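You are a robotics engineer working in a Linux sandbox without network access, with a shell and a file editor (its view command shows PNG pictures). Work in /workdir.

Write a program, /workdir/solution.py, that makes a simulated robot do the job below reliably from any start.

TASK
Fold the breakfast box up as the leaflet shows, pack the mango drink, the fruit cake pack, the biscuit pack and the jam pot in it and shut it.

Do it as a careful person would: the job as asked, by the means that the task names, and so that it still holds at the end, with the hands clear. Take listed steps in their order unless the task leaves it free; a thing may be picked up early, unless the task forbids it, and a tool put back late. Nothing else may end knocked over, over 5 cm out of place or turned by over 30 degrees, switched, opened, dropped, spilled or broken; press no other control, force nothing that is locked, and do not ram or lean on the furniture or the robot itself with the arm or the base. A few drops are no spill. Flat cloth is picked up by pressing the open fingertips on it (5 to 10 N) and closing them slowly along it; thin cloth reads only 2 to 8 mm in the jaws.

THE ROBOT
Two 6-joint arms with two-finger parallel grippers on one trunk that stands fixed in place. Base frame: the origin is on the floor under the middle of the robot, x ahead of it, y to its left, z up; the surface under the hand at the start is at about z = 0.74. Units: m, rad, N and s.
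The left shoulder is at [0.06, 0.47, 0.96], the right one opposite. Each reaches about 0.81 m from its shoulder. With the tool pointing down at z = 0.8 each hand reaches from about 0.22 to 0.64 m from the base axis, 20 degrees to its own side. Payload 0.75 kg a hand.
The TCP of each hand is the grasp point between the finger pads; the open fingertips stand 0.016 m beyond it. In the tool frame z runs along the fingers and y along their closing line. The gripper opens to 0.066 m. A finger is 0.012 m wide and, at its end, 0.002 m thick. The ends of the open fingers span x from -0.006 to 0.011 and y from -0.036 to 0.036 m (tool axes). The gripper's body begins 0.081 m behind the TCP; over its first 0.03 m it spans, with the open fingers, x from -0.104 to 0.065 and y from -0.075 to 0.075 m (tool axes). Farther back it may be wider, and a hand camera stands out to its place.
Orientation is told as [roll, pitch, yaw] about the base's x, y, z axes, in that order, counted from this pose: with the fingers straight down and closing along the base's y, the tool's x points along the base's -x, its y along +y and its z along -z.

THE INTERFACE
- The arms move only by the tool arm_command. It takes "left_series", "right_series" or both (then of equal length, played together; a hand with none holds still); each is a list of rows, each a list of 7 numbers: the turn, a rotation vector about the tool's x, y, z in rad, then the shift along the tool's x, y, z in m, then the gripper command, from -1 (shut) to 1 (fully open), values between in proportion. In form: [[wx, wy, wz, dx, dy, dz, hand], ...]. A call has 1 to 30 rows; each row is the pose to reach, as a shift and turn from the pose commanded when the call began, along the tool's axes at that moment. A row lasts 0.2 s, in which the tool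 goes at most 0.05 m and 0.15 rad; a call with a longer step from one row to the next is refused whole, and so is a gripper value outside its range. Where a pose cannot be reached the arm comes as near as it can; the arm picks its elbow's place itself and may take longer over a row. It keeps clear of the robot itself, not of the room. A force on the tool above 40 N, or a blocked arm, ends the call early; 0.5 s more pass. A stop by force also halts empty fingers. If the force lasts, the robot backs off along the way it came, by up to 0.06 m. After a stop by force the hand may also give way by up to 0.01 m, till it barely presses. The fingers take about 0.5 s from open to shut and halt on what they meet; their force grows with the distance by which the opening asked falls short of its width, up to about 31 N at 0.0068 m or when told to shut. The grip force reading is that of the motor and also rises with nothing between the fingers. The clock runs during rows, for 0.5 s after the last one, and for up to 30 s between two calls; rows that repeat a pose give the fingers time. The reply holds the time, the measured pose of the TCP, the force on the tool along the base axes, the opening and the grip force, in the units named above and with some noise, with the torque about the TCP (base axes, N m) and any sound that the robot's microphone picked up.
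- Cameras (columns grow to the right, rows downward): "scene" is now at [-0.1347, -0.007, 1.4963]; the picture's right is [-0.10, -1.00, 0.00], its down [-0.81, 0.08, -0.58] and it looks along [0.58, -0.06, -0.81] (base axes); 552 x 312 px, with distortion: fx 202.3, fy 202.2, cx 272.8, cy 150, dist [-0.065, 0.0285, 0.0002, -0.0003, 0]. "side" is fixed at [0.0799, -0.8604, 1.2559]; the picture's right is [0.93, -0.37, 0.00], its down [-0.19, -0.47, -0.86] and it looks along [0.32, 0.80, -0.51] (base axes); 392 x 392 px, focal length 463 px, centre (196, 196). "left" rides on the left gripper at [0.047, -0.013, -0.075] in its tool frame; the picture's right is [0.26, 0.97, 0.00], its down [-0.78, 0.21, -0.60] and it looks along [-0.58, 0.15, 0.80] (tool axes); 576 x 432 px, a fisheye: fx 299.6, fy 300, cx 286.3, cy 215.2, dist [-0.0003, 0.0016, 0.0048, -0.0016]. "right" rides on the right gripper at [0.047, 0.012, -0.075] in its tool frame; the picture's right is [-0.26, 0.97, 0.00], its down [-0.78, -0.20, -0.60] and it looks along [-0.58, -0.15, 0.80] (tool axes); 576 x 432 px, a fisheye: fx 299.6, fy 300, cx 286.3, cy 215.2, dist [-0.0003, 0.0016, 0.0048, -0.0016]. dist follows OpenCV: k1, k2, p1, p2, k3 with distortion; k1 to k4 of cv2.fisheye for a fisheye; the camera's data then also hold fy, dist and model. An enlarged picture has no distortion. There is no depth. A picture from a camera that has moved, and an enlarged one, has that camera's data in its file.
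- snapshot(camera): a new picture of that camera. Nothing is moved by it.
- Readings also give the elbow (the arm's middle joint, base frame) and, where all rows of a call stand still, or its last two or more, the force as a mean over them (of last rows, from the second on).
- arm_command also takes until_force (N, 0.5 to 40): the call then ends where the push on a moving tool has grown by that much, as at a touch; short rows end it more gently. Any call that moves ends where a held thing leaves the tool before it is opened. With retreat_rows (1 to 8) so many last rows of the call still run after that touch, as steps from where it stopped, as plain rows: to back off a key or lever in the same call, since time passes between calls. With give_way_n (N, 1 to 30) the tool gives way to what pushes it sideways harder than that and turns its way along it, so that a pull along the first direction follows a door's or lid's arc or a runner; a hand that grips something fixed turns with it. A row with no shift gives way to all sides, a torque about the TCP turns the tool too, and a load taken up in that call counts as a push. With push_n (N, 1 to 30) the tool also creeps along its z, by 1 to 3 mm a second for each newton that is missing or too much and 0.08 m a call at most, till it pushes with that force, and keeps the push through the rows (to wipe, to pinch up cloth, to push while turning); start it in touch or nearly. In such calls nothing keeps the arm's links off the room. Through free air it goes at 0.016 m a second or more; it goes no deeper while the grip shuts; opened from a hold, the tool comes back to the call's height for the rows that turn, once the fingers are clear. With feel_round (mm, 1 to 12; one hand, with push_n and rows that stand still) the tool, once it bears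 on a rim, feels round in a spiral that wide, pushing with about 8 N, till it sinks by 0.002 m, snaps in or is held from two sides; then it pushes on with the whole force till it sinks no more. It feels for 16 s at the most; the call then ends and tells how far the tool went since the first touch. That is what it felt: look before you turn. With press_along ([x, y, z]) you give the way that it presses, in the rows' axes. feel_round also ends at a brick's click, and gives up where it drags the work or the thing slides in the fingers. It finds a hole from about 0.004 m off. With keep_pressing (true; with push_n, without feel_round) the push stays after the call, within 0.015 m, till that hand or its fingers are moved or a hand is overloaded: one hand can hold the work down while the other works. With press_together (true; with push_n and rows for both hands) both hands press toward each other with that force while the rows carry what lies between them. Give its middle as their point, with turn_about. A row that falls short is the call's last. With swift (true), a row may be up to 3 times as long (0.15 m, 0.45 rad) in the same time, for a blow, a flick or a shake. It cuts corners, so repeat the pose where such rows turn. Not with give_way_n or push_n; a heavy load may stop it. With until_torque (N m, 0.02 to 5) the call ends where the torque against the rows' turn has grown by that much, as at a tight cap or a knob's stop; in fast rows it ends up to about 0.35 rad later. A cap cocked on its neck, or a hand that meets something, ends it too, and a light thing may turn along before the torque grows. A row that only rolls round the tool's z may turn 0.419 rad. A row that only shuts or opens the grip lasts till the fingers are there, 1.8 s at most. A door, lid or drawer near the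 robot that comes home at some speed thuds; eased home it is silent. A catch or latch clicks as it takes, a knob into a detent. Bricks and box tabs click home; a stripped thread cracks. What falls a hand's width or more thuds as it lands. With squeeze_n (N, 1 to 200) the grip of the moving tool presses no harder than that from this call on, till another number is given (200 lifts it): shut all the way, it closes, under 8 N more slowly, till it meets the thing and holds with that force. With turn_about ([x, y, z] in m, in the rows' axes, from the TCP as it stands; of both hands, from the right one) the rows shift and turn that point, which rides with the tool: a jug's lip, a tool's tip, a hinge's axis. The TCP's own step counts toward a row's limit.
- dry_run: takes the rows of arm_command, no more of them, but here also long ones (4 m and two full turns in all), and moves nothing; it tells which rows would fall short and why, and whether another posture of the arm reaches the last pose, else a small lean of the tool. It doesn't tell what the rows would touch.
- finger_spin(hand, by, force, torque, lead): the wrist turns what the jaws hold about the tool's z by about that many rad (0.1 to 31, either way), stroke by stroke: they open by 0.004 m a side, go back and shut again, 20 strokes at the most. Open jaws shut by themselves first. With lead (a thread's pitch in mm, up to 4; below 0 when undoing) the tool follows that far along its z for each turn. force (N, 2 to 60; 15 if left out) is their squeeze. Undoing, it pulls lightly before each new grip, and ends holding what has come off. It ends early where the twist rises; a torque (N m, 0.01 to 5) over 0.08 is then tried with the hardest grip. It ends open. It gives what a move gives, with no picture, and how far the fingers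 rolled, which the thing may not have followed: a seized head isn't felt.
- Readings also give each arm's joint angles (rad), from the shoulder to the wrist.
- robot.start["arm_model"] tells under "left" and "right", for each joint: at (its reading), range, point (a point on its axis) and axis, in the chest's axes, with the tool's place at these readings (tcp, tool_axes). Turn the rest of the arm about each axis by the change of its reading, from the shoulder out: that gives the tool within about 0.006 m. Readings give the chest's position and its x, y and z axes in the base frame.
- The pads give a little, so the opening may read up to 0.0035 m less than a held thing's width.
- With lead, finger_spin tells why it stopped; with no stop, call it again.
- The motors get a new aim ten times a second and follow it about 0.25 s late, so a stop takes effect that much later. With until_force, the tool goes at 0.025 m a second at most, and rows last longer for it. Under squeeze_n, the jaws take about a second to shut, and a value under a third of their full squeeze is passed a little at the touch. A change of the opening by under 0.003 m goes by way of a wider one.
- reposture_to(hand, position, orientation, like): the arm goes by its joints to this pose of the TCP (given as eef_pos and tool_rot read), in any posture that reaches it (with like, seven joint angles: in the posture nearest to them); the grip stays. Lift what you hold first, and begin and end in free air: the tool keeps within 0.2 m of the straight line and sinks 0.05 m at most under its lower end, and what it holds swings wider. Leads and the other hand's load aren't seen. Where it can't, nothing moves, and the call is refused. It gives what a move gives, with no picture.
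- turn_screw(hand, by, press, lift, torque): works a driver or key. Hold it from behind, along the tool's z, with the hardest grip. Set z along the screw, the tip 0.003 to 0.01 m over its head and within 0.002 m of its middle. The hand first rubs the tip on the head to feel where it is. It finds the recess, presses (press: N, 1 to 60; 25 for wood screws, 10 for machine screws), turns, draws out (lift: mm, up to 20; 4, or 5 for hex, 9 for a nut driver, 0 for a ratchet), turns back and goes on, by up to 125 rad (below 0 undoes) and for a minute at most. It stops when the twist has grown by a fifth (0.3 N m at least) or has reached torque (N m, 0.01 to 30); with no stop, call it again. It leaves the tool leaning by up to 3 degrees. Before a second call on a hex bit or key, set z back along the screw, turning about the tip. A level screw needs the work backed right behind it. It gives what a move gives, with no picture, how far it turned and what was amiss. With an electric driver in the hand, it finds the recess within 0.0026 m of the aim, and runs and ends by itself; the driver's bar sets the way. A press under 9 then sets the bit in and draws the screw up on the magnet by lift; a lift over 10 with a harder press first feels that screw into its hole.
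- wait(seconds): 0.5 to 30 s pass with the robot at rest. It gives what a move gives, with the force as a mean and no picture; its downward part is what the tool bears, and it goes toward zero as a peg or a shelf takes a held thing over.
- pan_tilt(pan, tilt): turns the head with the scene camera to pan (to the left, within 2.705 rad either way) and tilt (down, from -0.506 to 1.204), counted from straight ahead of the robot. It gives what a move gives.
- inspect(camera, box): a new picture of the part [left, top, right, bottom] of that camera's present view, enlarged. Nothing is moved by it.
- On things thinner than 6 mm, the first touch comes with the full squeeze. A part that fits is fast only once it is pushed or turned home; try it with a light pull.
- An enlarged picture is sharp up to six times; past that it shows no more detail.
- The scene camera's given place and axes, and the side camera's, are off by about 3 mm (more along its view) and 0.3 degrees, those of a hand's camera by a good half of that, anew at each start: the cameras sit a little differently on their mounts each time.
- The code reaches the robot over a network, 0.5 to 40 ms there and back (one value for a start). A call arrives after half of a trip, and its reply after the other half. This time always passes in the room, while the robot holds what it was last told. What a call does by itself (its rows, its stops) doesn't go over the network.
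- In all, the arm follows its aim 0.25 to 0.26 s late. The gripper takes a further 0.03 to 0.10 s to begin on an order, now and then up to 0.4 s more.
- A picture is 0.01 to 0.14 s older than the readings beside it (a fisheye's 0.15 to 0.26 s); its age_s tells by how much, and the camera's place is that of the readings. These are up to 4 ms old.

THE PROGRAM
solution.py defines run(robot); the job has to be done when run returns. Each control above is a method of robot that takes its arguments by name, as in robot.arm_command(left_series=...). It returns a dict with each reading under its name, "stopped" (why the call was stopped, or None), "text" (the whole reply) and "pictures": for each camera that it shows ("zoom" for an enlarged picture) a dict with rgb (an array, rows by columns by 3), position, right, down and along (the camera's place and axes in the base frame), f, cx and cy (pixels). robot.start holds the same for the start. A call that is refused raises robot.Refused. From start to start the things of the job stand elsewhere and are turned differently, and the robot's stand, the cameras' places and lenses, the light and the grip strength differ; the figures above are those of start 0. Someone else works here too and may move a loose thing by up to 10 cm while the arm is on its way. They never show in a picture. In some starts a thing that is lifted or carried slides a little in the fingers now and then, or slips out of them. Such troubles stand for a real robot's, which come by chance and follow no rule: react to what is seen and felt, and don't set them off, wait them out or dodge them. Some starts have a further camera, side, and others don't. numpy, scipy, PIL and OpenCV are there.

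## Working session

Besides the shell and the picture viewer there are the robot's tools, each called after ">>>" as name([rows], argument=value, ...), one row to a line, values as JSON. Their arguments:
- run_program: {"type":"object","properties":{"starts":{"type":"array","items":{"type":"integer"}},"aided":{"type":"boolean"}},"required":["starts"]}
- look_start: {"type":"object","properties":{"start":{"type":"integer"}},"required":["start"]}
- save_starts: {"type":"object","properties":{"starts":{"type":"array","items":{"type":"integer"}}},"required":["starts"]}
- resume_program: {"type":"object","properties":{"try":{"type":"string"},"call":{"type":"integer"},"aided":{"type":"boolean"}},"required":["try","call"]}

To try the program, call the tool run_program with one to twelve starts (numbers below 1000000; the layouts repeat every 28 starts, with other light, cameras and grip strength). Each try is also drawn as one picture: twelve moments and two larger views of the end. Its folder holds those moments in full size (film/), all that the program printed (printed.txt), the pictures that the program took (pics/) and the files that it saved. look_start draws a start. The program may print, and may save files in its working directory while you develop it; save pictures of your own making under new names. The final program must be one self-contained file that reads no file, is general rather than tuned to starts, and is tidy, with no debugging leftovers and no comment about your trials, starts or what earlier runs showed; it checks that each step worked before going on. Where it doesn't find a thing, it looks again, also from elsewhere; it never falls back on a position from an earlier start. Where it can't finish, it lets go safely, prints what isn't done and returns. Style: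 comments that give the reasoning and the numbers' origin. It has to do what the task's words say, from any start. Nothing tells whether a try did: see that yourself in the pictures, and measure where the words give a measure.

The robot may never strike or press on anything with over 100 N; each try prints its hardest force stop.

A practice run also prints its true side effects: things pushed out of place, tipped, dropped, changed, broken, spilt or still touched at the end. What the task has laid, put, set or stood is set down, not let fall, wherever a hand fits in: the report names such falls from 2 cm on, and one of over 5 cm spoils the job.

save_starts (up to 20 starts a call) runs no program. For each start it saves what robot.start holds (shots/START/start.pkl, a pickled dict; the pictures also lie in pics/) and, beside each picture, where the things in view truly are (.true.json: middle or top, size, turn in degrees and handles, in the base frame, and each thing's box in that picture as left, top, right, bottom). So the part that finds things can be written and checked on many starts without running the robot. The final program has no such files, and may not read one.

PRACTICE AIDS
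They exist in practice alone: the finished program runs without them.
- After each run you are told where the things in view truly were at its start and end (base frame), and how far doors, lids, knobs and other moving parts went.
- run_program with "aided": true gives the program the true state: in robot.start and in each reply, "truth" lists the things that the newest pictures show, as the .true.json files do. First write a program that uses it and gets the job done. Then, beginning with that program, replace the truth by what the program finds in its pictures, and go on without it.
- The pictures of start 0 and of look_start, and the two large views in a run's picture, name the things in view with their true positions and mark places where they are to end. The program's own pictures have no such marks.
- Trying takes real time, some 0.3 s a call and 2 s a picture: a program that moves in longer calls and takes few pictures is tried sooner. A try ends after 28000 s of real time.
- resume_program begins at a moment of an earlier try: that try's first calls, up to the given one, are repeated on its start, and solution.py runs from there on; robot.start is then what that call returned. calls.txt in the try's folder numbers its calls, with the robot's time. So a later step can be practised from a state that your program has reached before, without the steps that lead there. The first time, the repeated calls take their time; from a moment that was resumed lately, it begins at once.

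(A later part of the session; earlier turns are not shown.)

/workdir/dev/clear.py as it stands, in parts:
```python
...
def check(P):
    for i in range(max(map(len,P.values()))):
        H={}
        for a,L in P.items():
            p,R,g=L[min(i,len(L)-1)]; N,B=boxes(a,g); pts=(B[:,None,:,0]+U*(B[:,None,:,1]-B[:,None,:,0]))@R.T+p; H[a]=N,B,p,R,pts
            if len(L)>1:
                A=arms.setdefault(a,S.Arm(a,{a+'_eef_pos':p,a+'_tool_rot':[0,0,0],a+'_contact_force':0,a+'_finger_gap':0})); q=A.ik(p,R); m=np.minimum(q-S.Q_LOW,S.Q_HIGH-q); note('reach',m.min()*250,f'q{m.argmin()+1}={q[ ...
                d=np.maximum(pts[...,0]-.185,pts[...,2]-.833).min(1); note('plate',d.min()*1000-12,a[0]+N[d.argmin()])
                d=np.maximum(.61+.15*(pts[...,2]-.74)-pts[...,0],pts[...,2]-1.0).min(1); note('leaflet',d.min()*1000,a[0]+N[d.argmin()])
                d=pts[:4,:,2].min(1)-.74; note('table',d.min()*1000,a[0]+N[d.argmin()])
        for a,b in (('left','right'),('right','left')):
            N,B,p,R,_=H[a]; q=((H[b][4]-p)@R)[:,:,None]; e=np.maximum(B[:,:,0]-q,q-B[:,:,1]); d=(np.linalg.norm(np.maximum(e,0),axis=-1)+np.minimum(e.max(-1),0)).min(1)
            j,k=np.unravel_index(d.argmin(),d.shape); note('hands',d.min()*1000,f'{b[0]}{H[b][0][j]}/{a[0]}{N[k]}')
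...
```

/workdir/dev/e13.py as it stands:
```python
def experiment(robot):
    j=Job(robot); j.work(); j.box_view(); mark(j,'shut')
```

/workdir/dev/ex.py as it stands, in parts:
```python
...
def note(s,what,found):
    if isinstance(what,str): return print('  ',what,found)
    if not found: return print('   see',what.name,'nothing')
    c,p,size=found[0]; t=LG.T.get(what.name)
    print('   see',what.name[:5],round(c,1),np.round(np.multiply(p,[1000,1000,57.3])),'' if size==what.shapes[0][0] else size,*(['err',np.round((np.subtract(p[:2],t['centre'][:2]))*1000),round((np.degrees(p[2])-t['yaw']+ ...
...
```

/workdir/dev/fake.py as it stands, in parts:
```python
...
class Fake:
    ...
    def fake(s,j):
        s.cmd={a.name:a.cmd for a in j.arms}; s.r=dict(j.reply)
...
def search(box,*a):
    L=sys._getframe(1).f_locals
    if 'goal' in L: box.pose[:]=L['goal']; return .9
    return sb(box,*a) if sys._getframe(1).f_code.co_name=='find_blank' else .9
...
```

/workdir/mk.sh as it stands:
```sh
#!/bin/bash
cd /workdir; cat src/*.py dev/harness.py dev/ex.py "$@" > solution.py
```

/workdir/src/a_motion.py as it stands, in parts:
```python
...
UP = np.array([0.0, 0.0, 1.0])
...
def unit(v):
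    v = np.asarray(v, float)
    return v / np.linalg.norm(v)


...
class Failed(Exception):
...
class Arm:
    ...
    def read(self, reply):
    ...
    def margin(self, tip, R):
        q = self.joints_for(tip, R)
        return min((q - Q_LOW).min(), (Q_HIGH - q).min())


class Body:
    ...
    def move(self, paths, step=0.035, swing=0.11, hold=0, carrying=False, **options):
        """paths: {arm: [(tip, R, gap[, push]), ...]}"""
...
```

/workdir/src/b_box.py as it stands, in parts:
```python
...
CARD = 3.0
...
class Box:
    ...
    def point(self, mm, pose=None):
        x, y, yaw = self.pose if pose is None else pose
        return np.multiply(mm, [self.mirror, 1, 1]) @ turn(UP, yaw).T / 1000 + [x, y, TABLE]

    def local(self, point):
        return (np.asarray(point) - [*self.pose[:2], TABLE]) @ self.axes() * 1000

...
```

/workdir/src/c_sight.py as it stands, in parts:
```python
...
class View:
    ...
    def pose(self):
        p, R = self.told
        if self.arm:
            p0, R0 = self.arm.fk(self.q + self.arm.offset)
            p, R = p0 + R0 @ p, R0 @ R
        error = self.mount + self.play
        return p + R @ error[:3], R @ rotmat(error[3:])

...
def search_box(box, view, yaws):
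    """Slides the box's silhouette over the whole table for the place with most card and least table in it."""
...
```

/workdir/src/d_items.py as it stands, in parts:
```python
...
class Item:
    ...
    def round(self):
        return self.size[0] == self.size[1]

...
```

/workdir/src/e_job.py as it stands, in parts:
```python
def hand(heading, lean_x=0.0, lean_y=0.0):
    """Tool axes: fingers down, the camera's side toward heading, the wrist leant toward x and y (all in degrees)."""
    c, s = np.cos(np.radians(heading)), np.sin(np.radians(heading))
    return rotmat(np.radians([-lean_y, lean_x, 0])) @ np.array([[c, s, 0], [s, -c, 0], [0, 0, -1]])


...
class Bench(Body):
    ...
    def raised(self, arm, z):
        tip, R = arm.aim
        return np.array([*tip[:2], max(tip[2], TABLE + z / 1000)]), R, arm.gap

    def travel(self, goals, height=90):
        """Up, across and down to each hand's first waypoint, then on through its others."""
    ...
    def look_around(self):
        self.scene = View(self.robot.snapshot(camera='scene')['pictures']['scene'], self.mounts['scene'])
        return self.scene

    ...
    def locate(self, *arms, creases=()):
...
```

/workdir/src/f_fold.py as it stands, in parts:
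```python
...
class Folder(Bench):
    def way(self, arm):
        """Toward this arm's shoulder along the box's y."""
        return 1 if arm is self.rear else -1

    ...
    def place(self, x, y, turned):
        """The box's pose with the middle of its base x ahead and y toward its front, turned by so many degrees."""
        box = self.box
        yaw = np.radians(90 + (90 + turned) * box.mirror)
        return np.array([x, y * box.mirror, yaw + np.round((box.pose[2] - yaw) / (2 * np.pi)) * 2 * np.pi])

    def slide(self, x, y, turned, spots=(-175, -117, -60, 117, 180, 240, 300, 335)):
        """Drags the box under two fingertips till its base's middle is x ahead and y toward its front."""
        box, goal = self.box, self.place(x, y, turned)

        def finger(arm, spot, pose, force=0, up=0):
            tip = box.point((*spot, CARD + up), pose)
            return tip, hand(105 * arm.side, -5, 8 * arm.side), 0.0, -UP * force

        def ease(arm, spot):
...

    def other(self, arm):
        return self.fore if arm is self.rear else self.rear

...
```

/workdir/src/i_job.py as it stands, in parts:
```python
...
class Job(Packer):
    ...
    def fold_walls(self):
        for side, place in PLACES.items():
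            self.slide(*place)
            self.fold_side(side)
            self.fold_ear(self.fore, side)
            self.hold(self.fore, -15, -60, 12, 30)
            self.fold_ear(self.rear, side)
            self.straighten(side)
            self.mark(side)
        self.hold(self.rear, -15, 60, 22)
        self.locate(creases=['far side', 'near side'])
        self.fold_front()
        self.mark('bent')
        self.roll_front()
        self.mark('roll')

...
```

```bash
cd /workdir && python3 - <<'EOF'
p='/workdir/src/f_fold.py'; s=open(p).read()
a=s.index("    def slide(self"); b=s.index("    def other(self")
s=s[:a]+'''    def slide(self, goal):
        """Drags the blank to this pose under a fingertip of each hand, in short strokes, as the fingers slip on it."""
        box = self.box

        def finger(arm, spot, pose, force=0, up=0):
            tip = box.point((*spot, CARD + up), pose)
            return tip, hand(105 * arm.side, -5, 8 * arm.side), 0.0, -UP * force

        def ease(arm, spot):
            ends = [finger(arm, spot, pose) for pose in (box.pose, box.pose + stroke)]
            ahead = ends[0][0][0]
            x, y, _ = box.local(0.25 * ends[0][0] + 0.75 * ends[1][0])
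            on_card = min(80 - abs(x), y + 197, 356 - y) / 70
            on_table = 10 * (ahead - box.point((0, 70, 0))[0]) + 0.3
            return (min(0.15, on_card, on_table, 2 * (0.58 - ahead), *(arm.margin(*end[:2]) for end in ends))
                    + abs(spot[1]) / 1e4 - abs(spot[0]) / 1e5)

        for attempt in range(14):
            missing = goal - box.pose
            self.note('missing', np.round(missing * [1000, 1000, 57.3]))
            if (abs(missing) < [0.005, 0.008, 0.03]).all():
                return
            stroke = missing * min(1.2, 0.07 / (np.linalg.norm(missing[:2]) + 0.25 * abs(missing[2])))
            chosen = {arm: max(((x, y) for x in range(-60, 61, 20) for y in (-175, -120, -60, 120, 180, 240, 300, 335)
                                if y * self.way(arm) > 0), key=lambda spot: ease(arm, spot)) for arm in self.arms}
            self.travel({arm: [finger(arm, spot, box.pose, force, up) for force, up in ((0, 10), (0, 0), (10, 0))]
                         for arm, spot in chosen.items()}, height=15 if attempt and not any(box.angles.values()) else 90)
            paths = {}
            for arm, spot in chosen.items():
                paths[arm] = [finger(arm, spot, box.pose + stroke * u, 10) for u in (0.25, 0.5, 0.75, 1)]
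                drag = 5 * unit(paths[arm][-1][0] - paths[arm][0][0])
                paths[arm] = [(tip, R, gap, push + drag) for tip, R, gap, push in paths[arm]]
            self.move(paths, step=0.012)
            self.move({arm: [self.raised(arm, 15)] for arm in self.arms})
            search_box(box, self.look_around(), box.pose[2] + stroke[2] * np.linspace(0, 1, 6))
            self.locate()
        raise Failed('the box does not slide')

'''+s[b:]
open(p,'w').write(s)
p='/workdir/src/i_job.py'; s=open(p).read()
s=s.replace("self.slide(*place)","self.slide(self.place(*place))")
open(p,'w').write(s)
p='/workdir/dev/fake.py'; s=open(p).read()
s=s.replace("if 'goal' in L: box.pose[:]=L['goal']; return .9","if 'stroke' in L: box.pose[:]+=.8*L['stroke']; return .9")
open(p,'w').write(s)
EOF
./mk.sh dev/e13.py; time (for n in $(seq 0 27); do echo $n; done | xargs -P2 -I{} sh -c 'CL=6 python3 dev/fake.py {} | grep -v roll_front')
```

```text
1 | sim time | 530.4 | lines | 304
    send:218<travel:604<park:613 leaflet -29 rbracket
    send:218<travel:604<take:1155 leaflet -39 lrail
    send:218<take:1165<convey:1173 leaflet -46 lrail
    send:218<take:1167<convey:1173 leaflet -46 lrail
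    send:218<convey:1191<make_room:1258 leaflet -41 rbracket
    send:218<convey:1197<make_room:1258 leaflet -41 rbracket
    send:218<convey:1198<make_room:1258 leaflet -39 rbracket
    send:218<convey:1191<pack:1218 leaflet -45 lrail
0 | sim time | 552.2 | lines | 312
    send:218<take:1165<convey:1173 leaflet -1 lbracket
    send:218<take:1167<convey:1173 leaflet -1 lbracket
    send:218<convey:1191<make_room:1258 leaflet -1 lbracket
    send:218<convey:1197<make_room:1258 leaflet -1 lbracket
    send:218<convey:1198<make_room:1258 leaflet 1 lbracket
    send:218<convey:1191<pack:1218 leaflet 0 lbracket
2 | sim time | 522.2 | lines | 303
    send:218<travel:604<park:613 leaflet -9 rbracket
    send:218<take:1165<convey:1173 leaflet -1 lbracket
    send:218<take:1167<convey:1173 leaflet -1 lbracket
    send:218<convey:1191<make_room:1258 leaflet -21 rbracket
    send:218<convey:1197<make_room:1258 leaflet -21 rbracket
    send:218<convey:1198<make_room:1258 leaflet -19 rbracket
    send:218<convey:1191<pack:1218 leaflet 0 lbracket
3 | sim time | 553.0 | lines | 318
    send:218<travel:604<take:1155 plate -5 rf2-
    send:218<take:1165<convey:1173 plate -7 rf3-
    send:218<take:1165<convey:1173 leaflet -1 lbracket
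    send:218<take:1167<convey:1173 plate -4 rrail
    send:218<take:1167<convey:1173 leaflet -1 lbracket
    send:218<convey:1191<make_room:1258 leaflet -1 lbracket
    send:218<convey:1197<make_room:1258 leaflet -1 lbracket
    send:218<convey:1198<make_room:1258 leaflet 1 lbracket
    send:218<convey:1191<pack:1218 plate 4 rrail
    send:218<convey:1191<pack:1218 leaflet 1 lbracket
4 | sim time | 496.6 | lines | 285
5 | sim time | 534.2 | lines | 307
    send:218<travel:604<park:613 leaflet -7 rbracket
    send:218<take:1165<convey:1173 leaflet 4 rcam
    send:218<take:1167<convey:1173 leaflet 4 rcam
    send:218<convey:1191<make_room:1258 leaflet -20 rbracket
    send:218<convey:1197<make_room:1258 leaflet -19 rbracket
    send:218<convey:1198<make_room:1258 leaflet -17 rbracket
6 | sim time | 510.7 | lines | 288
    send:218<take:1165<convey:1173 leaflet -1 lbracket
    send:218<take:1167<convey:1173 leaflet -1 lbracket
    send:218<convey:1191<make_room:1258 leaflet -1 lbracket
    send:218<convey:1197<make_room:1258 leaflet -1 lbracket
    send:218<convey:1198<make_room:1258 leaflet 1 lbracket
    send:218<convey:1191<pack:1218 leaflet 1 lbracket
7 | sim time | 529.4 | lines | 300
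    send:218<travel:604<park:613 leaflet -29 rbracket
    send:218<travel:604<take:1155 leaflet -15 rbracket
    send:218<take:1165<convey:1173 leaflet -21 rbracket
    send:218<take:1167<convey:1173 leaflet -21 rbracket
    send:218<convey:1191<make_room:1258 leaflet -41 rbracket
    send:218<convey:1197<make_room:1258 leaflet -41 rbracket
    send:218<convey:1198<make_room:1258 leaflet -39 rbracket
    send:218<convey:1191<pack:1218 leaflet -20 rbracket
8 | sim time | 528.7 | lines | 306
    send:218<convey:1191<make_room:1258 leaflet -1 rbracket
    send:218<convey:1197<make_room:1258 leaflet -1 rbracket
    send:218<convey:1198<make_room:1258 leaflet 1 rbracket
9 | sim time | 538.9 | lines | 302
    send:218<travel:604<park:613 leaflet -29 rbracket
    send:218<travel:604<take:1155 leaflet -17 rrail
    send:218<take:1165<convey:1173 leaflet -25 rrail
    send:218<take:1167<convey:1173 leaflet -25 rrail
    send:218<convey:1191<make_room:1258 leaflet -41 rbracket
    send:218<convey:1197<make_room:1258 leaflet -41 rbracket
    send:218<convey:1198<make_room:1258 leaflet -39 rbracket
    send:218<convey:1191<pack:1218 leaflet -23 rrail
10 | sim time | 512.1 | lines | 290
    send:218<take:1165<convey:1173 leaflet 4 lbracket
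    send:218<take:1167<convey:1173 leaflet 4 lbracket
    send:218<convey:1191<pack:1218 leaflet 6 lbracket
11 | sim time | 508.6 | lines | 289
12 | sim time | 556.6 | lines | 326
    send:218<travel:604<park:613 leaflet -29 lbracket
    send:218<travel:604<take:1155 leaflet -39 lrail
    send:218<take:1165<convey:1173 leaflet -46 lrail
    send:218<take:1167<convey:1173 leaflet -46 lrail
    send:218<convey:1191<make_room:1258 leaflet -45 lbracket
    send:218<convey:1197<make_room:1258 leaflet -41 lbracket
    send:218<convey:1198<make_room:1258 leaflet -39 lbracket
    send:218<convey:1191<pack:1218 leaflet -39 lbracket
13 | sim time | 559.7 | lines | 318
    send:218<travel:604<park:613 leaflet -29 lbracket
    send:218<travel:604<take:1155 leaflet -34 lbracket
    send:218<take:1165<convey:1173 leaflet -41 lbracket
    send:218<take:1167<convey:1173 leaflet -41 lbracket
    send:218<convey:1191<make_room:1258 leaflet -41 lbracket
    send:218<convey:1197<make_room:1258 leaflet -41 lbracket
    send:218<convey:1198<make_room:1258 leaflet -39 lbracket
    send:218<convey:1191<pack:1218 leaflet -39 lbracket
14 | sim time | 513.4 | lines | 298
    send:218<travel:604<take:1155 leaflet -23 rbracket
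    send:218<take:1165<convey:1173 leaflet -31 rbracket
    send:218<take:1167<convey:1173 leaflet -31 rbracket
    send:218<convey:1191<pack:1218 leaflet -29 rbracket
15 | sim time | 502.0 | lines | 290
16 | sim time | 531.2 | lines | 302
17 | sim time | 554.5 | lines | 319
18 | sim time | 522.5 | lines | 292
    send:218<travel:604<take:1155 leaflet -53 lrail
    send:218<take:1165<convey:1173 leaflet -60 lrail
    send:218<take:1167<convey:1173 leaflet -60 lrail
    send:218<convey:1191<pack:1218 leaflet -59 lrail
19 | sim time | 555.4 | lines | 317
    send:218<travel:604<take:1155 leaflet -25 rrail
    send:218<take:1165<convey:1173 leaflet -31 rrail
    send:218<take:1167<convey:1173 leaflet -31 rrail
    send:218<convey:1191<make_room:1258 leaflet -1 lbracket
    send:218<convey:1197<make_room:1258 leaflet -1 lbracket
    send:218<convey:1198<make_room:1258 leaflet 1 lbracket
    send:218<convey:1191<pack:1218 leaflet -30 rrail
20 | sim time | 522.5 | lines | 308
    send:218<travel:604<park:613 leaflet -29 lbracket
    send:218<travel:604<take:1155 leaflet -37 rbracket
    send:218<take:1165<convey:1173 leaflet -45 rbracket
    send:218<take:1167<convey:1173 leaflet -45 rbracket
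    send:218<convey:1191<make_room:1258 leaflet -41 lbracket
    send:218<convey:1197<make_room:1258 leaflet -41 lbracket
    send:218<convey:1198<make_room:1258 leaflet -39 lbracket
    send:218<convey:1191<pack:1218 leaflet -44 rbracket
21 | sim time | 534.5 | lines | 304
    send:218<travel:604<take:1155 plate -2 rf2+
    send:218<take:1165<convey:1173 plate -8 rrail
    send:218<take:1165<convey:1173 leaflet -1 lbracket
    send:218<take:1167<convey:1173 plate -8 rrail
    send:218<take:1167<convey:1173 leaflet -1 lbracket
    send:218<convey:1191<make_room:1258 plate 3 rrail
    send:218<convey:1191<make_room:1258 leaflet -3 lbracket
    send:218<convey:1197<make_room:1258 leaflet -1 lbracket
    send:218<convey:1198<make_room:1258 leaflet 1 lbracket
    send:218<convey:1191<pack:1218 leaflet 1 lbracket
22 | sim time | 536.8 | lines | 314
    send:218<travel:604<park:613 leaflet -29 rbracket
    send:218<travel:604<take:1155 leaflet -60 lbracket
    send:218<take:1165<convey:1173 leaflet -67 lbracket
    send:218<take:1167<convey:1173 leaflet -67 lbracket
    send:218<convey:1191<make_room:1258 leaflet -66 lbracket
    send:218<convey:1197<make_room:1258 leaflet -41 rbracket
    send:218<convey:1198<make_room:1258 leaflet -39 rbracket
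    send:218<convey:1191<pack:1218 leaflet -39 lbracket
23 | sim time | 535.1 | lines | 309
    send:218<travel:604<take:1155 leaflet 3 rbracket
    send:218<take:1165<convey:1173 leaflet -3 rbracket
    send:218<take:1167<convey:1173 leaflet -3 rbracket
    send:218<convey:1191<make_room:1258 leaflet -2 rbracket
    send:218<convey:1197<make_room:1258 leaflet -1 rbracket
    send:218<convey:1198<make_room:1258 leaflet 1 rbracket
    send:218<convey:1191<pack:1218 leaflet 1 lbracket
24 | sim time | 509.7 | lines | 291
    send:218<travel:604<take:1155 leaflet -36 lrail
    send:218<take:1165<convey:1173 leaflet -43 lrail
    send:218<take:1167<convey:1173 leaflet -43 lrail
    send:218<convey:1191<pack:1218 leaflet -41 lrail
25 | sim time | 527.8 | lines | 299
26 | sim time | 540.2 | lines | 307
    send:218<take:1165<convey:1173 leaflet 3 rbracket
    send:218<take:1167<convey:1173 leaflet 3 rbracket
    send:218<convey:1191<make_room:1258 leaflet -3 rbracket
    send:218<convey:1197<make_room:1258 leaflet -1 rbracket
    send:218<convey:1198<make_room:1258 leaflet 1 rbracket
27 | sim time | 511.5 | lines | 294
    send:218<take:1165<convey:1173 plate 0 rrail
    send:218<take:1167<convey:1173 plate 0 rrail
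real	2m26.476s
user	4m37.939s
sys	0m6.506s
```

```bash
cd /workdir && sed -i "s/d=np.maximum(.61+.15\*(pts\[...,2\]-.74)-pts\[...,0\],pts\[...,2\]-1.0).min(1)/d=np.maximum(np.maximum(.61+.15*(pts[...,2]-.74)-pts[...,0],pts[...,2]-1.0),abs(pts[...,1])-.24).min(1)/" dev/clear.py && grep -c "abs(pts" dev/clear.py
```

```text
1
```

>>> run_program(starts=[0,2,3,5,14,27], aided=true)

```text
start 0: the program ran to its end; ended at 321 s after 192 calls; force stops 1, the hardest at 42 N; side effects: hk box is still touched; hk box roll is still touched; hk box left side is still touched; picture: runs/050_start0/film.png
truly, at the start (base frame, m): breakfast box middle [0.427, 0.033, 0.741], turned 153.0 degrees; mango drink middle [0.417, 0.458, 0.756], turned -59.0 degrees; breakfast box inside top [0.426, 0.031, 0.743], turned 153.0 degrees; fruit cake pack middle [0.487, 0.315, 0.756], turned 129.0 degrees; biscuit pack middle [0.303, -0.462, 0.753], turned 128.0 degrees; jam pot middle [0.486, -0.341, 0.757], turned 38.0 degrees; breakfast box back wall middle [0.374, -0.072, 0.741], turned to -0.0 degrees (shut 90.0, open 0.0); breakfast box lid middle [0.324, -0.172, 0.741], turned to 0.0 degrees (shut 90.0, open 0.0); breakfast box right side middle [0.318, 0.087, 0.741], turned to 0.0 degrees (shut 90.0, open 0.0); breakfast box right lid wing middle [0.222, -0.125, 0.741], turned to 0.0 degrees (shut 90.0, open 0.0); breakfast box right back ear middle [0.266, -0.017, 0.741], turned to 0.0 degrees (shut 90.0, open 0.0); breakfast box right front ear middle [0.371, 0.192, 0.741], turned to -0.0 degrees (shut 90.0, open 0.0); breakfast box left lid wing middle [0.423, -0.226, 0.741], turned to 0.0 degrees (shut 90.0, open 0.0); breakfast box left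 back ear middle [0.484, -0.127, 0.741], turned to 0.0 degrees (shut 90.0, open 0.0); breakfast box lid flap middle [0.276, -0.268, 0.741], turned to 0.0 degrees (shut 90.0, open 0.0); breakfast box front wall middle [0.48, 0.137, 0.741], turned to -0.0 degrees (shut 90.0, open 0.0)
truly, at the end (base frame, m): breakfast box middle [0.429, 0.015, 0.741], turned 178.0 degrees; mango drink middle [0.417, 0.458, 0.756], turned -59.0 degrees; breakfast box inside top [0.429, 0.014, 0.743], turned 178.0 degrees; fruit cake pack middle [0.519, 0.368, 0.756], turned -180.0 degrees; biscuit pack middle [0.303, -0.462, 0.753], turned 128.0 degrees; jam pot middle [0.474, -0.432, 0.757], turned 0.0 degrees; breakfast box inner wall middle [0.431, 0.082, 0.813], turned to -0.1 degrees (shut 90.0, open 0.0); breakfast box wall top middle [0.431, 0.104, 0.795], turned to 50.2 degrees (shut 90.0, open 0.0); breakfast box left side middle [0.525, 0.012, 0.767], turned to 89.5 degrees (shut 90.0, open 0.0); breakfast box left back ear middle [0.494, -0.075, 0.767], turned to 89.2 degrees (shut 90.0, open 0.0); breakfast box front wall middle [0.431, 0.107, 0.767], turned to 90.5 degrees (shut 90.0, open 0.0); breakfast box left front ear middle [0.499, 0.101, 0.767], turned to 90.9 degrees (shut 90.0, open 0.0); breakfast box right front ear middle [0.357, 0.1, 0.773], turned to 100.8 degrees (shut 90.0, open 0.0); breakfast box back wall middle [0.425, -0.102, 0.741], turned to 0.0 degrees (shut 90.0, open 0.0); breakfast box right side middle [0.327, 0.018, 0.767], turned to 77.4 degrees (shut 90.0, open 0.0); breakfast box right back ear middle [0.352, -0.071, 0.773], turned to 89.3 degrees (shut 90.0, open 0.0)
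truly, parts that move: breakfast box back wall turns from 90 (shut) to 0 (open) degrees: -0 at the start, -0 to 0.2 on the way, 0 at the end; breakfast box lid turns from 90 (shut) to 0 (open) degrees: 0 at the start, -0.2 to 0 on the way, -0.1 at the end; breakfast box right side turns from 90 (shut) to 0 (open) degrees: 0 at the start, 0 to 134.9 on the way, 77.4 at the end; breakfast box right lid wing turns from 90 (shut) to 0 (open) degrees: 0 at the start, 0 to 0.2 on the way, 0.2 at the end; breakfast box right back ear turns from 90 (shut) to 0 (open) degrees: 0 at the start, -1.4 to 155.3 on the way, 89.3 at the end; breakfast box right front ear turns from 90 (shut) to 0 (open) degrees: -0 at the start, -1.4 to 150.3 on the way, 100.8 at the end; breakfast box left lid wing turns from 90 (shut) to 0 (open) degrees: 0 at the start, 0 to 0.3 on the way, 0.2 at the end; breakfast box left back ear turns from 90 (shut) to 0 (open) degrees: 0 at the start, 0 to 154.5 on the way, 89.2 at the end

start 2: the program ran to its end; ended at 307 s after 177 calls; force stops 1, the hardest at 41 N; side effects: hk box roll is still touched; hk box right side is still touched; picture: runs/050_start2/film.png
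truly, at the start (base frame, m): breakfast box middle [0.413, 0.019, 0.741], turned -1.0 degrees; mango drink middle [0.386, 0.488, 0.756], turned 24.0 degrees; breakfast box inside top [0.413, 0.021, 0.743], turned -1.0 degrees; fruit cake pack middle [0.501, 0.425, 0.756], turned 179.0 degrees; biscuit pack middle [0.343, -0.496, 0.753], turned -93.0 degrees; jam pot middle [0.547, -0.24, 0.757], turned 94.0 degrees; breakfast box left front ear middle [0.289, -0.096, 0.741], turned to -0.0 degrees (shut 90.0, open 0.0); breakfast box wall top middle [0.411, -0.127, 0.741], turned to -0.0 degrees (shut 90.0, open 0.0); breakfast box inner wall middle [0.41, -0.155, 0.741], turned to -0.0 degrees (shut 90.0, open 0.0); breakfast box front wall middle [0.411, -0.098, 0.741], turned to -0.0 degrees (shut 90.0, open 0.0); breakfast box left back ear middle [0.293, 0.138, 0.741], turned to 0.0 degrees (shut 90.0, open 0.0); breakfast box left side middle [0.291, 0.021, 0.741], turned to -0.0 degrees (shut 90.0, open 0.0); breakfast box back wall middle [0.415, 0.137, 0.741], turned to -0.0 degrees (shut 90.0, open 0.0); breakfast box left lid wing middle [0.305, 0.254, 0.741], turned to 0.0 degrees (shut 90.0, open 0.0); breakfast box lid middle [0.417, 0.249, 0.741], turned to 0.0 degrees (shut 90.0, open 0.0); breakfast box right front ear middle [0.533, -0.1, 0.741], turned to -0.0 degrees (shut 90.0, open 0.0)
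truly, at the end (base frame, m): breakfast box middle [0.421, -0.014, 0.741], turned 0.0 degrees; mango drink middle [0.386, 0.488, 0.756], turned 24.0 degrees; breakfast box inside top [0.421, -0.012, 0.743], turned 0.0 degrees; fruit cake pack middle [0.55, 0.462, 0.756], turned 180.0 degrees; biscuit pack middle [0.343, -0.496, 0.753], turned -93.0 degrees; jam pot middle [0.551, -0.367, 0.757], turned 26.0 degrees; breakfast box inner wall middle [0.421, -0.079, 0.811], turned to 0.3 degrees (shut 90.0, open 0.0); breakfast box wall top middle [0.421, -0.102, 0.795], turned to 54.5 degrees (shut 90.0, open 0.0); breakfast box right side middle [0.518, -0.014, 0.767], turned to 89.0 degrees (shut 90.0, open 0.0); breakfast box right back ear middle [0.489, 0.074, 0.767], turned to 89.7 degrees (shut 90.0, open 0.0); breakfast box front wall middle [0.421, -0.105, 0.767], turned to 90.6 degrees (shut 90.0, open 0.0); breakfast box right front ear middle [0.489, -0.1, 0.768], turned to 94.1 degrees (shut 90.0, open 0.0); breakfast box back wall middle [0.421, 0.103, 0.741], turned to 0.0 degrees (shut 90.0, open 0.0); breakfast box left front ear middle [0.299, -0.131, 0.742], turned to 0.2 degrees (shut 90.0, open 0.0); breakfast box left side middle [0.299, -0.014, 0.742], turned to 0.9 degrees (shut 90.0, open 0.0); breakfast box right lid wing middle [0.533, 0.219, 0.742], turned to 0.1 degrees (shut 90.0, open 0.0)
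truly, parts that move: breakfast box left front ear turns from 90 (shut) to 0 (open) degrees: -0 at the start, -0 to 0.2 on the way, 0.2 at the end; breakfast box wall top turns from 90 (shut) to 0 (open) degrees: -0 at the start, -0.1 to 90 on the way, 54.5 at the end; breakfast box inner wall turns from 90 (shut) to 0 (open) degrees: -0 at the start, -9.5 to 11.8 on the way, 0.3 at the end; breakfast box front wall turns from 90 (shut) to 0 (open) degrees: -0 at the start, -0.1 to 91 on the way, 90.6 at the end; breakfast box left back ear turns from 90 (shut) to 0 (open) degrees: 0 at the start, 0 to 0.3 on the way, 0.3 at the end; breakfast box left side turns from 90 (shut) to 0 (open) degrees: -0 at the start, -0 to 1 on the way, 0.9 at the end; breakfast box back wall turns from 90 (shut) to 0 (open) degrees: -0 at the start, -0 to 0.4 on the way, 0 at the end; breakfast box left lid wing turns from 90 (shut) to 0 (open) degrees: 0 at the start, 0 to 0.1 on the way, 0.1 at the end

start 3: the program ran to its end; ended at 248 s after 164 calls; force stops 0; side effects: hk box is still touched; picture: runs/050_start3/film.png
truly, at the start (base frame, m): breakfast box middle [0.427, -0.035, 0.741], turned 146.0 degrees; mango drink middle [0.316, 0.313, 0.756], turned 167.0 degrees; breakfast box inside top [0.426, -0.037, 0.743], turned 146.0 degrees; fruit cake pack middle [0.431, 0.338, 0.756], turned -141.0 degrees; biscuit pack middle [0.243, -0.44, 0.753], turned -114.0 degrees; jam pot middle [0.476, -0.41, 0.757], turned 16.0 degrees; breakfast box right side middle [0.326, 0.033, 0.741], turned to 0.0 degrees (shut 90.0, open 0.0); breakfast box back wall middle [0.362, -0.133, 0.741], turned to -0.0 degrees (shut 90.0, open 0.0); breakfast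 box right front ear middle [0.391, 0.13, 0.741], turned to -0.0 degrees (shut 90.0, open 0.0); breakfast box lid middle [0.299, -0.226, 0.741], turned to 0.0 degrees (shut 90.0, open 0.0); breakfast box left back ear middle [0.463, -0.2, 0.741], turned to 0.0 degrees (shut 90.0, open 0.0); breakfast box left lid wing middle [0.39, -0.291, 0.741], turned to 0.0 degrees (shut 90.0, open 0.0); breakfast box front wall middle [0.492, 0.062, 0.741], turned to -0.0 degrees (shut 90.0, open 0.0); breakfast box right back ear middle [0.261, -0.064, 0.741], turned to 0.0 degrees (shut 90.0, open 0.0); breakfast box wall top middle [0.509, 0.086, 0.741], turned to -0.0 degrees (shut 90.0, open 0.0); breakfast box right lid wing middle [0.204, -0.166, 0.741], turned to 0.0 degrees (shut 90.0, open 0.0)
truly, at the end (base frame, m): breakfast box middle [0.44, 0.035, 0.741], turned 179.0 degrees; mango drink middle [0.393, 0.457, 0.756], turned 179.0 degrees; breakfast box inside top [0.44, 0.033, 0.743], turned 179.0 degrees; fruit cake pack middle [0.516, 0.367, 0.756], turned -180.0 degrees; biscuit pack middle [0.243, -0.44, 0.753], turned -114.0 degrees; jam pot middle [0.476, -0.41, 0.757], turned 16.0 degrees; breakfast box right side middle [0.318, 0.037, 0.742], turned to 0.3 degrees (shut 90.0, open 0.0); breakfast box right front ear middle [0.32, 0.155, 0.742], turned to 0.0 degrees (shut 90.0, open 0.0); breakfast box left back ear middle [0.513, -0.055, 0.773], turned to 90.3 degrees (shut 90.0, open 0.0); breakfast box back wall middle [0.438, -0.083, 0.741], turned to 0.2 degrees (shut 90.0, open 0.0); breakfast box left side middle [0.543, 0.033, 0.766], turned to 75.8 degrees (shut 90.0, open 0.0); breakfast box front wall middle [0.442, 0.152, 0.742], turned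 to 0.2 degrees (shut 90.0, open 0.0); breakfast box wall top middle [0.443, 0.181, 0.742], turned to -0.1 degrees (shut 90.0, open 0.0); breakfast box left front ear middle [0.517, 0.125, 0.773], turned to 82.5 degrees (shut 90.0, open 0.0); breakfast box right back ear middle [0.316, -0.08, 0.742], turned to 0.2 degrees (shut 90.0, open 0.0); breakfast box inner wall middle [0.444, 0.209, 0.742], turned to 0.1 degrees (shut 90.0, open 0.0)
truly, parts that move: breakfast box right side turns from 90 (shut) to 0 (open) degrees: 0 at the start, 0 to 9.5 on the way, 0.3 at the end; breakfast box back wall turns from 90 (shut) to 0 (open) degrees: -0 at the start, -0.1 to 0.2 on the way, 0.2 at the end; breakfast box right front ear turns from 90 (shut) to 0 (open) degrees: -0 at the start, -0 to 0.1 on the way, 0 at the end; breakfast box lid turns from 90 (shut) to 0 (open) degrees: 0 at the start, -0.2 to 0.1 on the way, -0.2 at the end; breakfast box left back ear turns from 90 (shut) to 0 (open) degrees: 0 at the start, -0.1 to 155.9 on the way, 90.3 at the end; breakfast box left lid wing turns from 90 (shut) to 0 (open) degrees: 0 at the start, 0 to 0.3 on the way, 0.3 at the end; breakfast box front wall turns from 90 (shut) to 0 (open) degrees: -0 at the start, -0.1 to 0.2 on the way, 0.2 at the end; breakfast box right back ear turns from 90 (shut) to 0 (open) degrees: 0 at the start, 0 to 0.2 on the way, 0.2 at the end

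start 5: the program ran to its end; ended at 322 s after 185 calls; force stops 1, the hardest at 41 N; side effects: hk box is still touched; hk box roll is still touched; hk box inner is still touched; hk box left side is still touched; picture: runs/050_start5/film.png
truly, at the start (base frame, m): breakfast box middle [0.427, 0.185, 0.741], turned 177.0 degrees; mango drink middle [0.331, 0.451, 0.756], turned -160.0 degrees; breakfast box inside top [0.426, 0.183, 0.743], turned 177.0 degrees; fruit cake pack middle [0.493, 0.504, 0.756], turned 40.0 degrees; biscuit pack middle [0.44, -0.276, 0.753], turned 117.0 degrees; jam pot middle [0.572, -0.261, 0.757], turned -82.0 degrees; breakfast box right lid wing middle [0.303, -0.042, 0.741], turned to 0.0 degrees (shut 90.0, open 0.0); breakfast box lid middle [0.415, -0.044, 0.741], turned to 0.0 degrees (shut 90.0, open 0.0); breakfast box right back ear middle [0.299, 0.074, 0.741], turned to 0.0 degrees (shut 90.0, open 0.0); breakfast box back wall middle [0.421, 0.068, 0.741], turned to -0.0 degrees (shut 90.0, open 0.0); breakfast box inner wall middle [0.435, 0.359, 0.741], turned to -0.0 degrees (shut 90.0, open 0.0); breakfast box wall top middle [0.434, 0.331, 0.741], turned to -0.0 degrees (shut 90.0, open 0.0); breakfast box lid flap middle [0.41, -0.152, 0.741], turned to 0.0 degrees (shut 90.0, open 0.0); breakfast box front wall middle [0.432, 0.302, 0.741], turned to -0.0 degrees (shut 90.0, open 0.0); breakfast box right front ear middle [0.31, 0.308, 0.741], turned to -0.0 degrees (shut 90.0, open 0.0); breakfast box left lid wing middle [0.527, -0.053, 0.741], turned to 0.0 degrees (shut 90.0, open 0.0)
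truly, at the end (base frame, m): breakfast box middle [0.429, 0.012, 0.741], turned 177.0 degrees; mango drink middle [0.331, 0.451, 0.756], turned -160.0 degrees; breakfast box inside top [0.429, 0.011, 0.743], turned 177.0 degrees; fruit cake pack middle [0.493, 0.504, 0.756], turned 40.0 degrees; biscuit pack middle [0.392, -0.437, 0.753], turned -1.0 degrees; jam pot middle [0.511, -0.438, 0.757], turned 30.0 degrees; breakfast box inner wall middle [0.433, 0.084, 0.818], turned to -4.0 degrees (shut 90.0, open 0.0); breakfast box wall top middle [0.434, 0.101, 0.795], turned to 40.1 degrees (shut 90.0, open 0.0); breakfast box left side middle [0.525, 0.007, 0.767], turned to 90.1 degrees (shut 90.0, open 0.0); breakfast box left back ear middle [0.491, -0.08, 0.767], turned to 89.3 degrees (shut 90.0, open 0.0); breakfast box front wall middle [0.435, 0.104, 0.767], turned to 90.4 degrees (shut 90.0, open 0.0); breakfast box left front ear middle [0.501, 0.096, 0.767], turned to 90.0 degrees (shut 90.0, open 0.0); breakfast box right front ear middle [0.36, 0.101, 0.773], turned to 97.3 degrees (shut 90.0, open 0.0); breakfast box back wall middle [0.422, -0.105, 0.741], turned to 0.0 degrees (shut 90.0, open 0.0); breakfast box right side middle [0.327, 0.019, 0.767], turned to 77.1 degrees (shut 90.0, open 0.0); breakfast box right back ear middle [0.349, -0.072, 0.773], turned to 89.0 degrees (shut 90.0, open 0.0)
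truly, parts that move: breakfast box right lid wing turns from 90 (shut) to 0 (open) degrees: 0 at the start, 0 to 0.2 on the way, 0.2 at the end; breakfast box lid turns from 90 (shut) to 0 (open) degrees: 0 at the start, -0.3 to 0 on the way, -0.1 at the end; breakfast box right back ear turns from 90 (shut) to 0 (open) degrees: 0 at the start, -0.6 to 153.2 on the way, 89 at the end; breakfast box back wall turns from 90 (shut) to 0 (open) degrees: -0 at the start, -0 to 0.2 on the way, 0 at the end; breakfast box inner wall turns from 90 (shut) to 0 (open) degrees: -0 at the start, -9.9 to 11.3 on the way, -4 at the end; breakfast box wall top turns from 90 (shut) to 0 (open) degrees: -0 at the start, -0.1 to 91.6 on the way, 40.1 at the end; breakfast box lid flap turns from 90 (shut) to 0 (open) degrees: 0 at the start, -0.1 to 0.1 on the way, 0 at the end; breakfast box front wall turns from 90 (shut) to 0 (open) degrees: -0 at the start, -0 to 90.6 on the way, 90.4 at the end

start 14: the program ran to its end; ended at 311 s after 182 calls; force stops 1, the hardest at 47 N; side effects: hk box roll is still touched; hk box inner is still touched; hk box left side is still touched; picture: runs/050_start14/film.png
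truly, at the start (base frame, m): breakfast box middle [0.47, 0.091, 0.742], turned -169.0 degrees; mango drink middle [0.443, 0.334, 0.756], turned -21.0 degrees; breakfast box inside top [0.47, 0.09, 0.743], turned -169.0 degrees; fruit cake pack middle [0.56, 0.41, 0.756], turned -123.0 degrees; biscuit pack middle [0.436, -0.335, 0.753], turned 14.0 degrees; jam pot middle [0.585, -0.381, 0.757], turned -67.0 degrees; breakfast box right front ear middle [0.328, 0.184, 0.741], turned to 0.0 degrees (shut 90.0, open 0.0); breakfast box right side middle [0.35, 0.069, 0.742], turned to -0.0 degrees (shut 90.0, open 0.0); breakfast box front wall middle [0.448, 0.206, 0.741], turned to 0.0 degrees (shut 90.0, open 0.0); breakfast box wall top middle [0.443, 0.235, 0.741], turned to 0.0 degrees (shut 90.0, open 0.0); breakfast box inner wall middle [0.437, 0.263, 0.741], turned to 0.0 degrees (shut 90.0, open 0.0); breakfast box right back ear middle [0.371, -0.046, 0.742], turned to 0.0 degrees (shut 90.0, open 0.0); breakfast box right lid wing middle [0.403, -0.158, 0.741], turned to 0.0 degrees (shut 90.0, open 0.0); breakfast box back wall middle [0.491, -0.024, 0.742], turned to -0.0 degrees (shut 90.0, open 0.0); breakfast box left front ear middle [0.568, 0.229, 0.741], turned to 0.0 degrees (shut 90.0, open 0.0); breakfast box left side middle [0.59, 0.114, 0.742], turned to 0.0 degrees (shut 90.0, open 0.0)
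truly, at the end (base frame, m): breakfast box middle [0.428, 0.015, 0.741], turned -180.0 degrees; mango drink middle [0.401, 0.369, 0.756], turned 0.0 degrees; breakfast box inside top [0.428, 0.013, 0.743], turned -180.0 degrees; fruit cake pack middle [0.56, 0.41, 0.756], turned -123.0 degrees; biscuit pack middle [0.439, -0.432, 0.753], turned 0.0 degrees; jam pot middle [0.585, -0.381, 0.757], turned -67.0 degrees; breakfast box inner wall middle [0.427, 0.087, 0.818], turned to -4.8 degrees (shut 90.0, open 0.0); breakfast box wall top middle [0.427, 0.103, 0.795], turned to 39.2 degrees (shut 90.0, open 0.0); breakfast box left side middle [0.524, 0.015, 0.767], turned to 89.5 degrees (shut 90.0, open 0.0); breakfast box left back ear middle [0.496, -0.074, 0.767], turned to 88.9 degrees (shut 90.0, open 0.0); breakfast box front wall middle [0.427, 0.106, 0.767], turned to 91.0 degrees (shut 90.0, open 0.0); breakfast box left front ear middle [0.496, 0.096, 0.767], turned to 103.7 degrees (shut 90.0, open 0.0); breakfast box right front ear middle [0.354, 0.099, 0.773], turned to 97.6 degrees (shut 90.0, open 0.0); breakfast box back wall middle [0.428, -0.102, 0.741], turned to 0.0 degrees (shut 90.0, open 0.0); breakfast box right side middle [0.325, 0.015, 0.767], turned to 77.5 degrees (shut 90.0, open 0.0); breakfast box right back ear middle [0.353, -0.073, 0.773], turned to 90.4 degrees (shut 90.0, open 0.0)
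truly, parts that move: breakfast box right front ear turns from 90 (shut) to 0 (open) degrees: 0 at the start, -0.9 to 150.3 on the way, 97.6 at the end; breakfast box right side turns from 90 (shut) to 0 (open) degrees: -0 at the start, -0 to 134.6 on the way, 77.5 at the end; breakfast box front wall turns from 90 (shut) to 0 (open) degrees: 0 at the start, 0 to 91 on the way, 91 at the end; breakfast box wall top turns from 90 (shut) to 0 (open) degrees: 0 at the start, -0.1 to 85.2 on the way, 39.2 at the end; breakfast box inner wall turns from 90 (shut) to 0 (open) degrees: 0 at the start, -10.6 to 10.4 on the way, -4.8 at the end; breakfast box right back ear turns from 90 (shut) to 0 (open) degrees: 0 at the start, -0.9 to 155.3 on the way, 90.4 at the end; breakfast box right lid wing turns from 90 (shut) to 0 (open) degrees: 0 at the start, 0 to 0.4 on the way, 0.3 at the end; breakfast box back wall turns from 90 (shut) to 0 (open) degrees: -0 at the start, -0.1 to 0.2 on the way, 0 at the end

start 27: the program ran to its end; ended at 310 s after 183 calls; force stops 1, the hardest at 44 N; side effects: hk box is still touched; hk box roll is still touched; hk box right side is still touched; picture: runs/050_start27/film.png
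truly, at the start (base frame, m): breakfast box middle [0.423, 0.114, 0.741], turned -15.0 degrees; mango drink middle [0.241, 0.302, 0.756], turned -38.0 degrees; breakfast box inside top [0.424, 0.115, 0.743], turned -15.0 degrees; fruit cake pack middle [0.302, 0.43, 0.756], turned 65.0 degrees; biscuit pack middle [0.273, -0.449, 0.753], turned -131.0 degrees; jam pot middle [0.45, -0.437, 0.757], turned 170.0 degrees; breakfast box inner wall middle [0.377, -0.054, 0.741], turned to -0.0 degrees (shut 90.0, open 0.0); breakfast box wall top middle [0.384, -0.027, 0.741], turned to -0.0 degrees (shut 90.0, open 0.0); breakfast box left side middle [0.306, 0.146, 0.741], turned to 0.0 degrees (shut 90.0, open 0.0); breakfast box front wall middle [0.392, 0.001, 0.741], turned to -0.0 degrees (shut 90.0, open 0.0); breakfast box left front ear middle [0.274, 0.033, 0.741], turned to -0.0 degrees (shut 90.0, open 0.0); breakfast box left back ear middle [0.337, 0.259, 0.741], turned to 0.0 degrees (shut 90.0, open 0.0); breakfast box right front ear middle [0.51, -0.032, 0.741], turned to -0.0 degrees (shut 90.0, open 0.0); breakfast box back wall middle [0.455, 0.227, 0.741], turned to -0.0 degrees (shut 90.0, open 0.0); breakfast box right side middle [0.541, 0.081, 0.741], turned to 0.0 degrees (shut 90.0, open 0.0); breakfast box left lid wing middle [0.377, 0.368, 0.741], turned to 0.0 degrees (shut 90.0, open 0.0)
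truly, at the end (base frame, m): breakfast box middle [0.425, -0.017, 0.741], turned -1.0 degrees; mango drink middle [0.563, 0.515, 0.756], turned 0.0 degrees; breakfast box inside top [0.425, -0.016, 0.743], turned -1.0 degrees; fruit cake pack middle [0.302, 0.43, 0.756], turned 65.0 degrees; biscuit pack middle [0.273, -0.449, 0.753], turned -131.0 degrees; jam pot middle [0.45, -0.437, 0.757], turned 170.0 degrees; breakfast box inner wall middle [0.423, -0.084, 0.812], turned to -0.5 degrees (shut 90.0, open 0.0); breakfast box wall top middle [0.423, -0.106, 0.795], turned to 51.3 degrees (shut 90.0, open 0.0); breakfast box right side middle [0.522, -0.02, 0.767], turned to 88.4 degrees (shut 90.0, open 0.0); breakfast box right back ear middle [0.495, 0.07, 0.768], turned to 88.2 degrees (shut 90.0, open 0.0); breakfast box front wall middle [0.423, -0.109, 0.767], turned to 90.4 degrees (shut 90.0, open 0.0); breakfast box right front ear middle [0.491, -0.107, 0.768], turned to 90.0 degrees (shut 90.0, open 0.0); breakfast box left front ear middle [0.348, -0.097, 0.773], turned to 102.7 degrees (shut 90.0, open 0.0); breakfast box back wall middle [0.427, 0.1, 0.741], turned to 0.0 degrees (shut 90.0, open 0.0); breakfast box left side middle [0.322, -0.015, 0.766], turned to 75.4 degrees (shut 90.0, open 0.0); breakfast box left back ear middle [0.351, 0.072, 0.773], turned to 90.8 degrees (shut 90.0, open 0.0)
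truly, parts that move: breakfast box inner wall turns from 90 (shut) to 0 (open) degrees: -0 at the start, -9.8 to 9.9 on the way, -0.5 at the end; breakfast box wall top turns from 90 (shut) to 0 (open) degrees: -0 at the start, -0.1 to 86.8 on the way, 51.3 at the end; breakfast box left side turns from 90 (shut) to 0 (open) degrees: 0 at the start, 0 to 132.5 on the way, 75.4 at the end; breakfast box front wall turns from 90 (shut) to 0 (open) degrees: -0 at the start, -0.1 to 91.2 on the way, 90.4 at the end; breakfast box left front ear turns from 90 (shut) to 0 (open) degrees: -0 at the start, -0.1 to 147.5 on the way, 102.7 at the end; breakfast box left back ear turns from 90 (shut) to 0 (open) degrees: 0 at the start, -0.1 to 157 on the way, 90.8 at the end; breakfast box right front ear turns from 90 (shut) to 0 (open) degrees: -0 at the start, -0.2 to 143 on the way, 90 at the end; breakfast box back wall turns from 90 (shut) to 0 (open) degrees: -0 at the start, -0 to 0.2 on the way, 0 at the end
```

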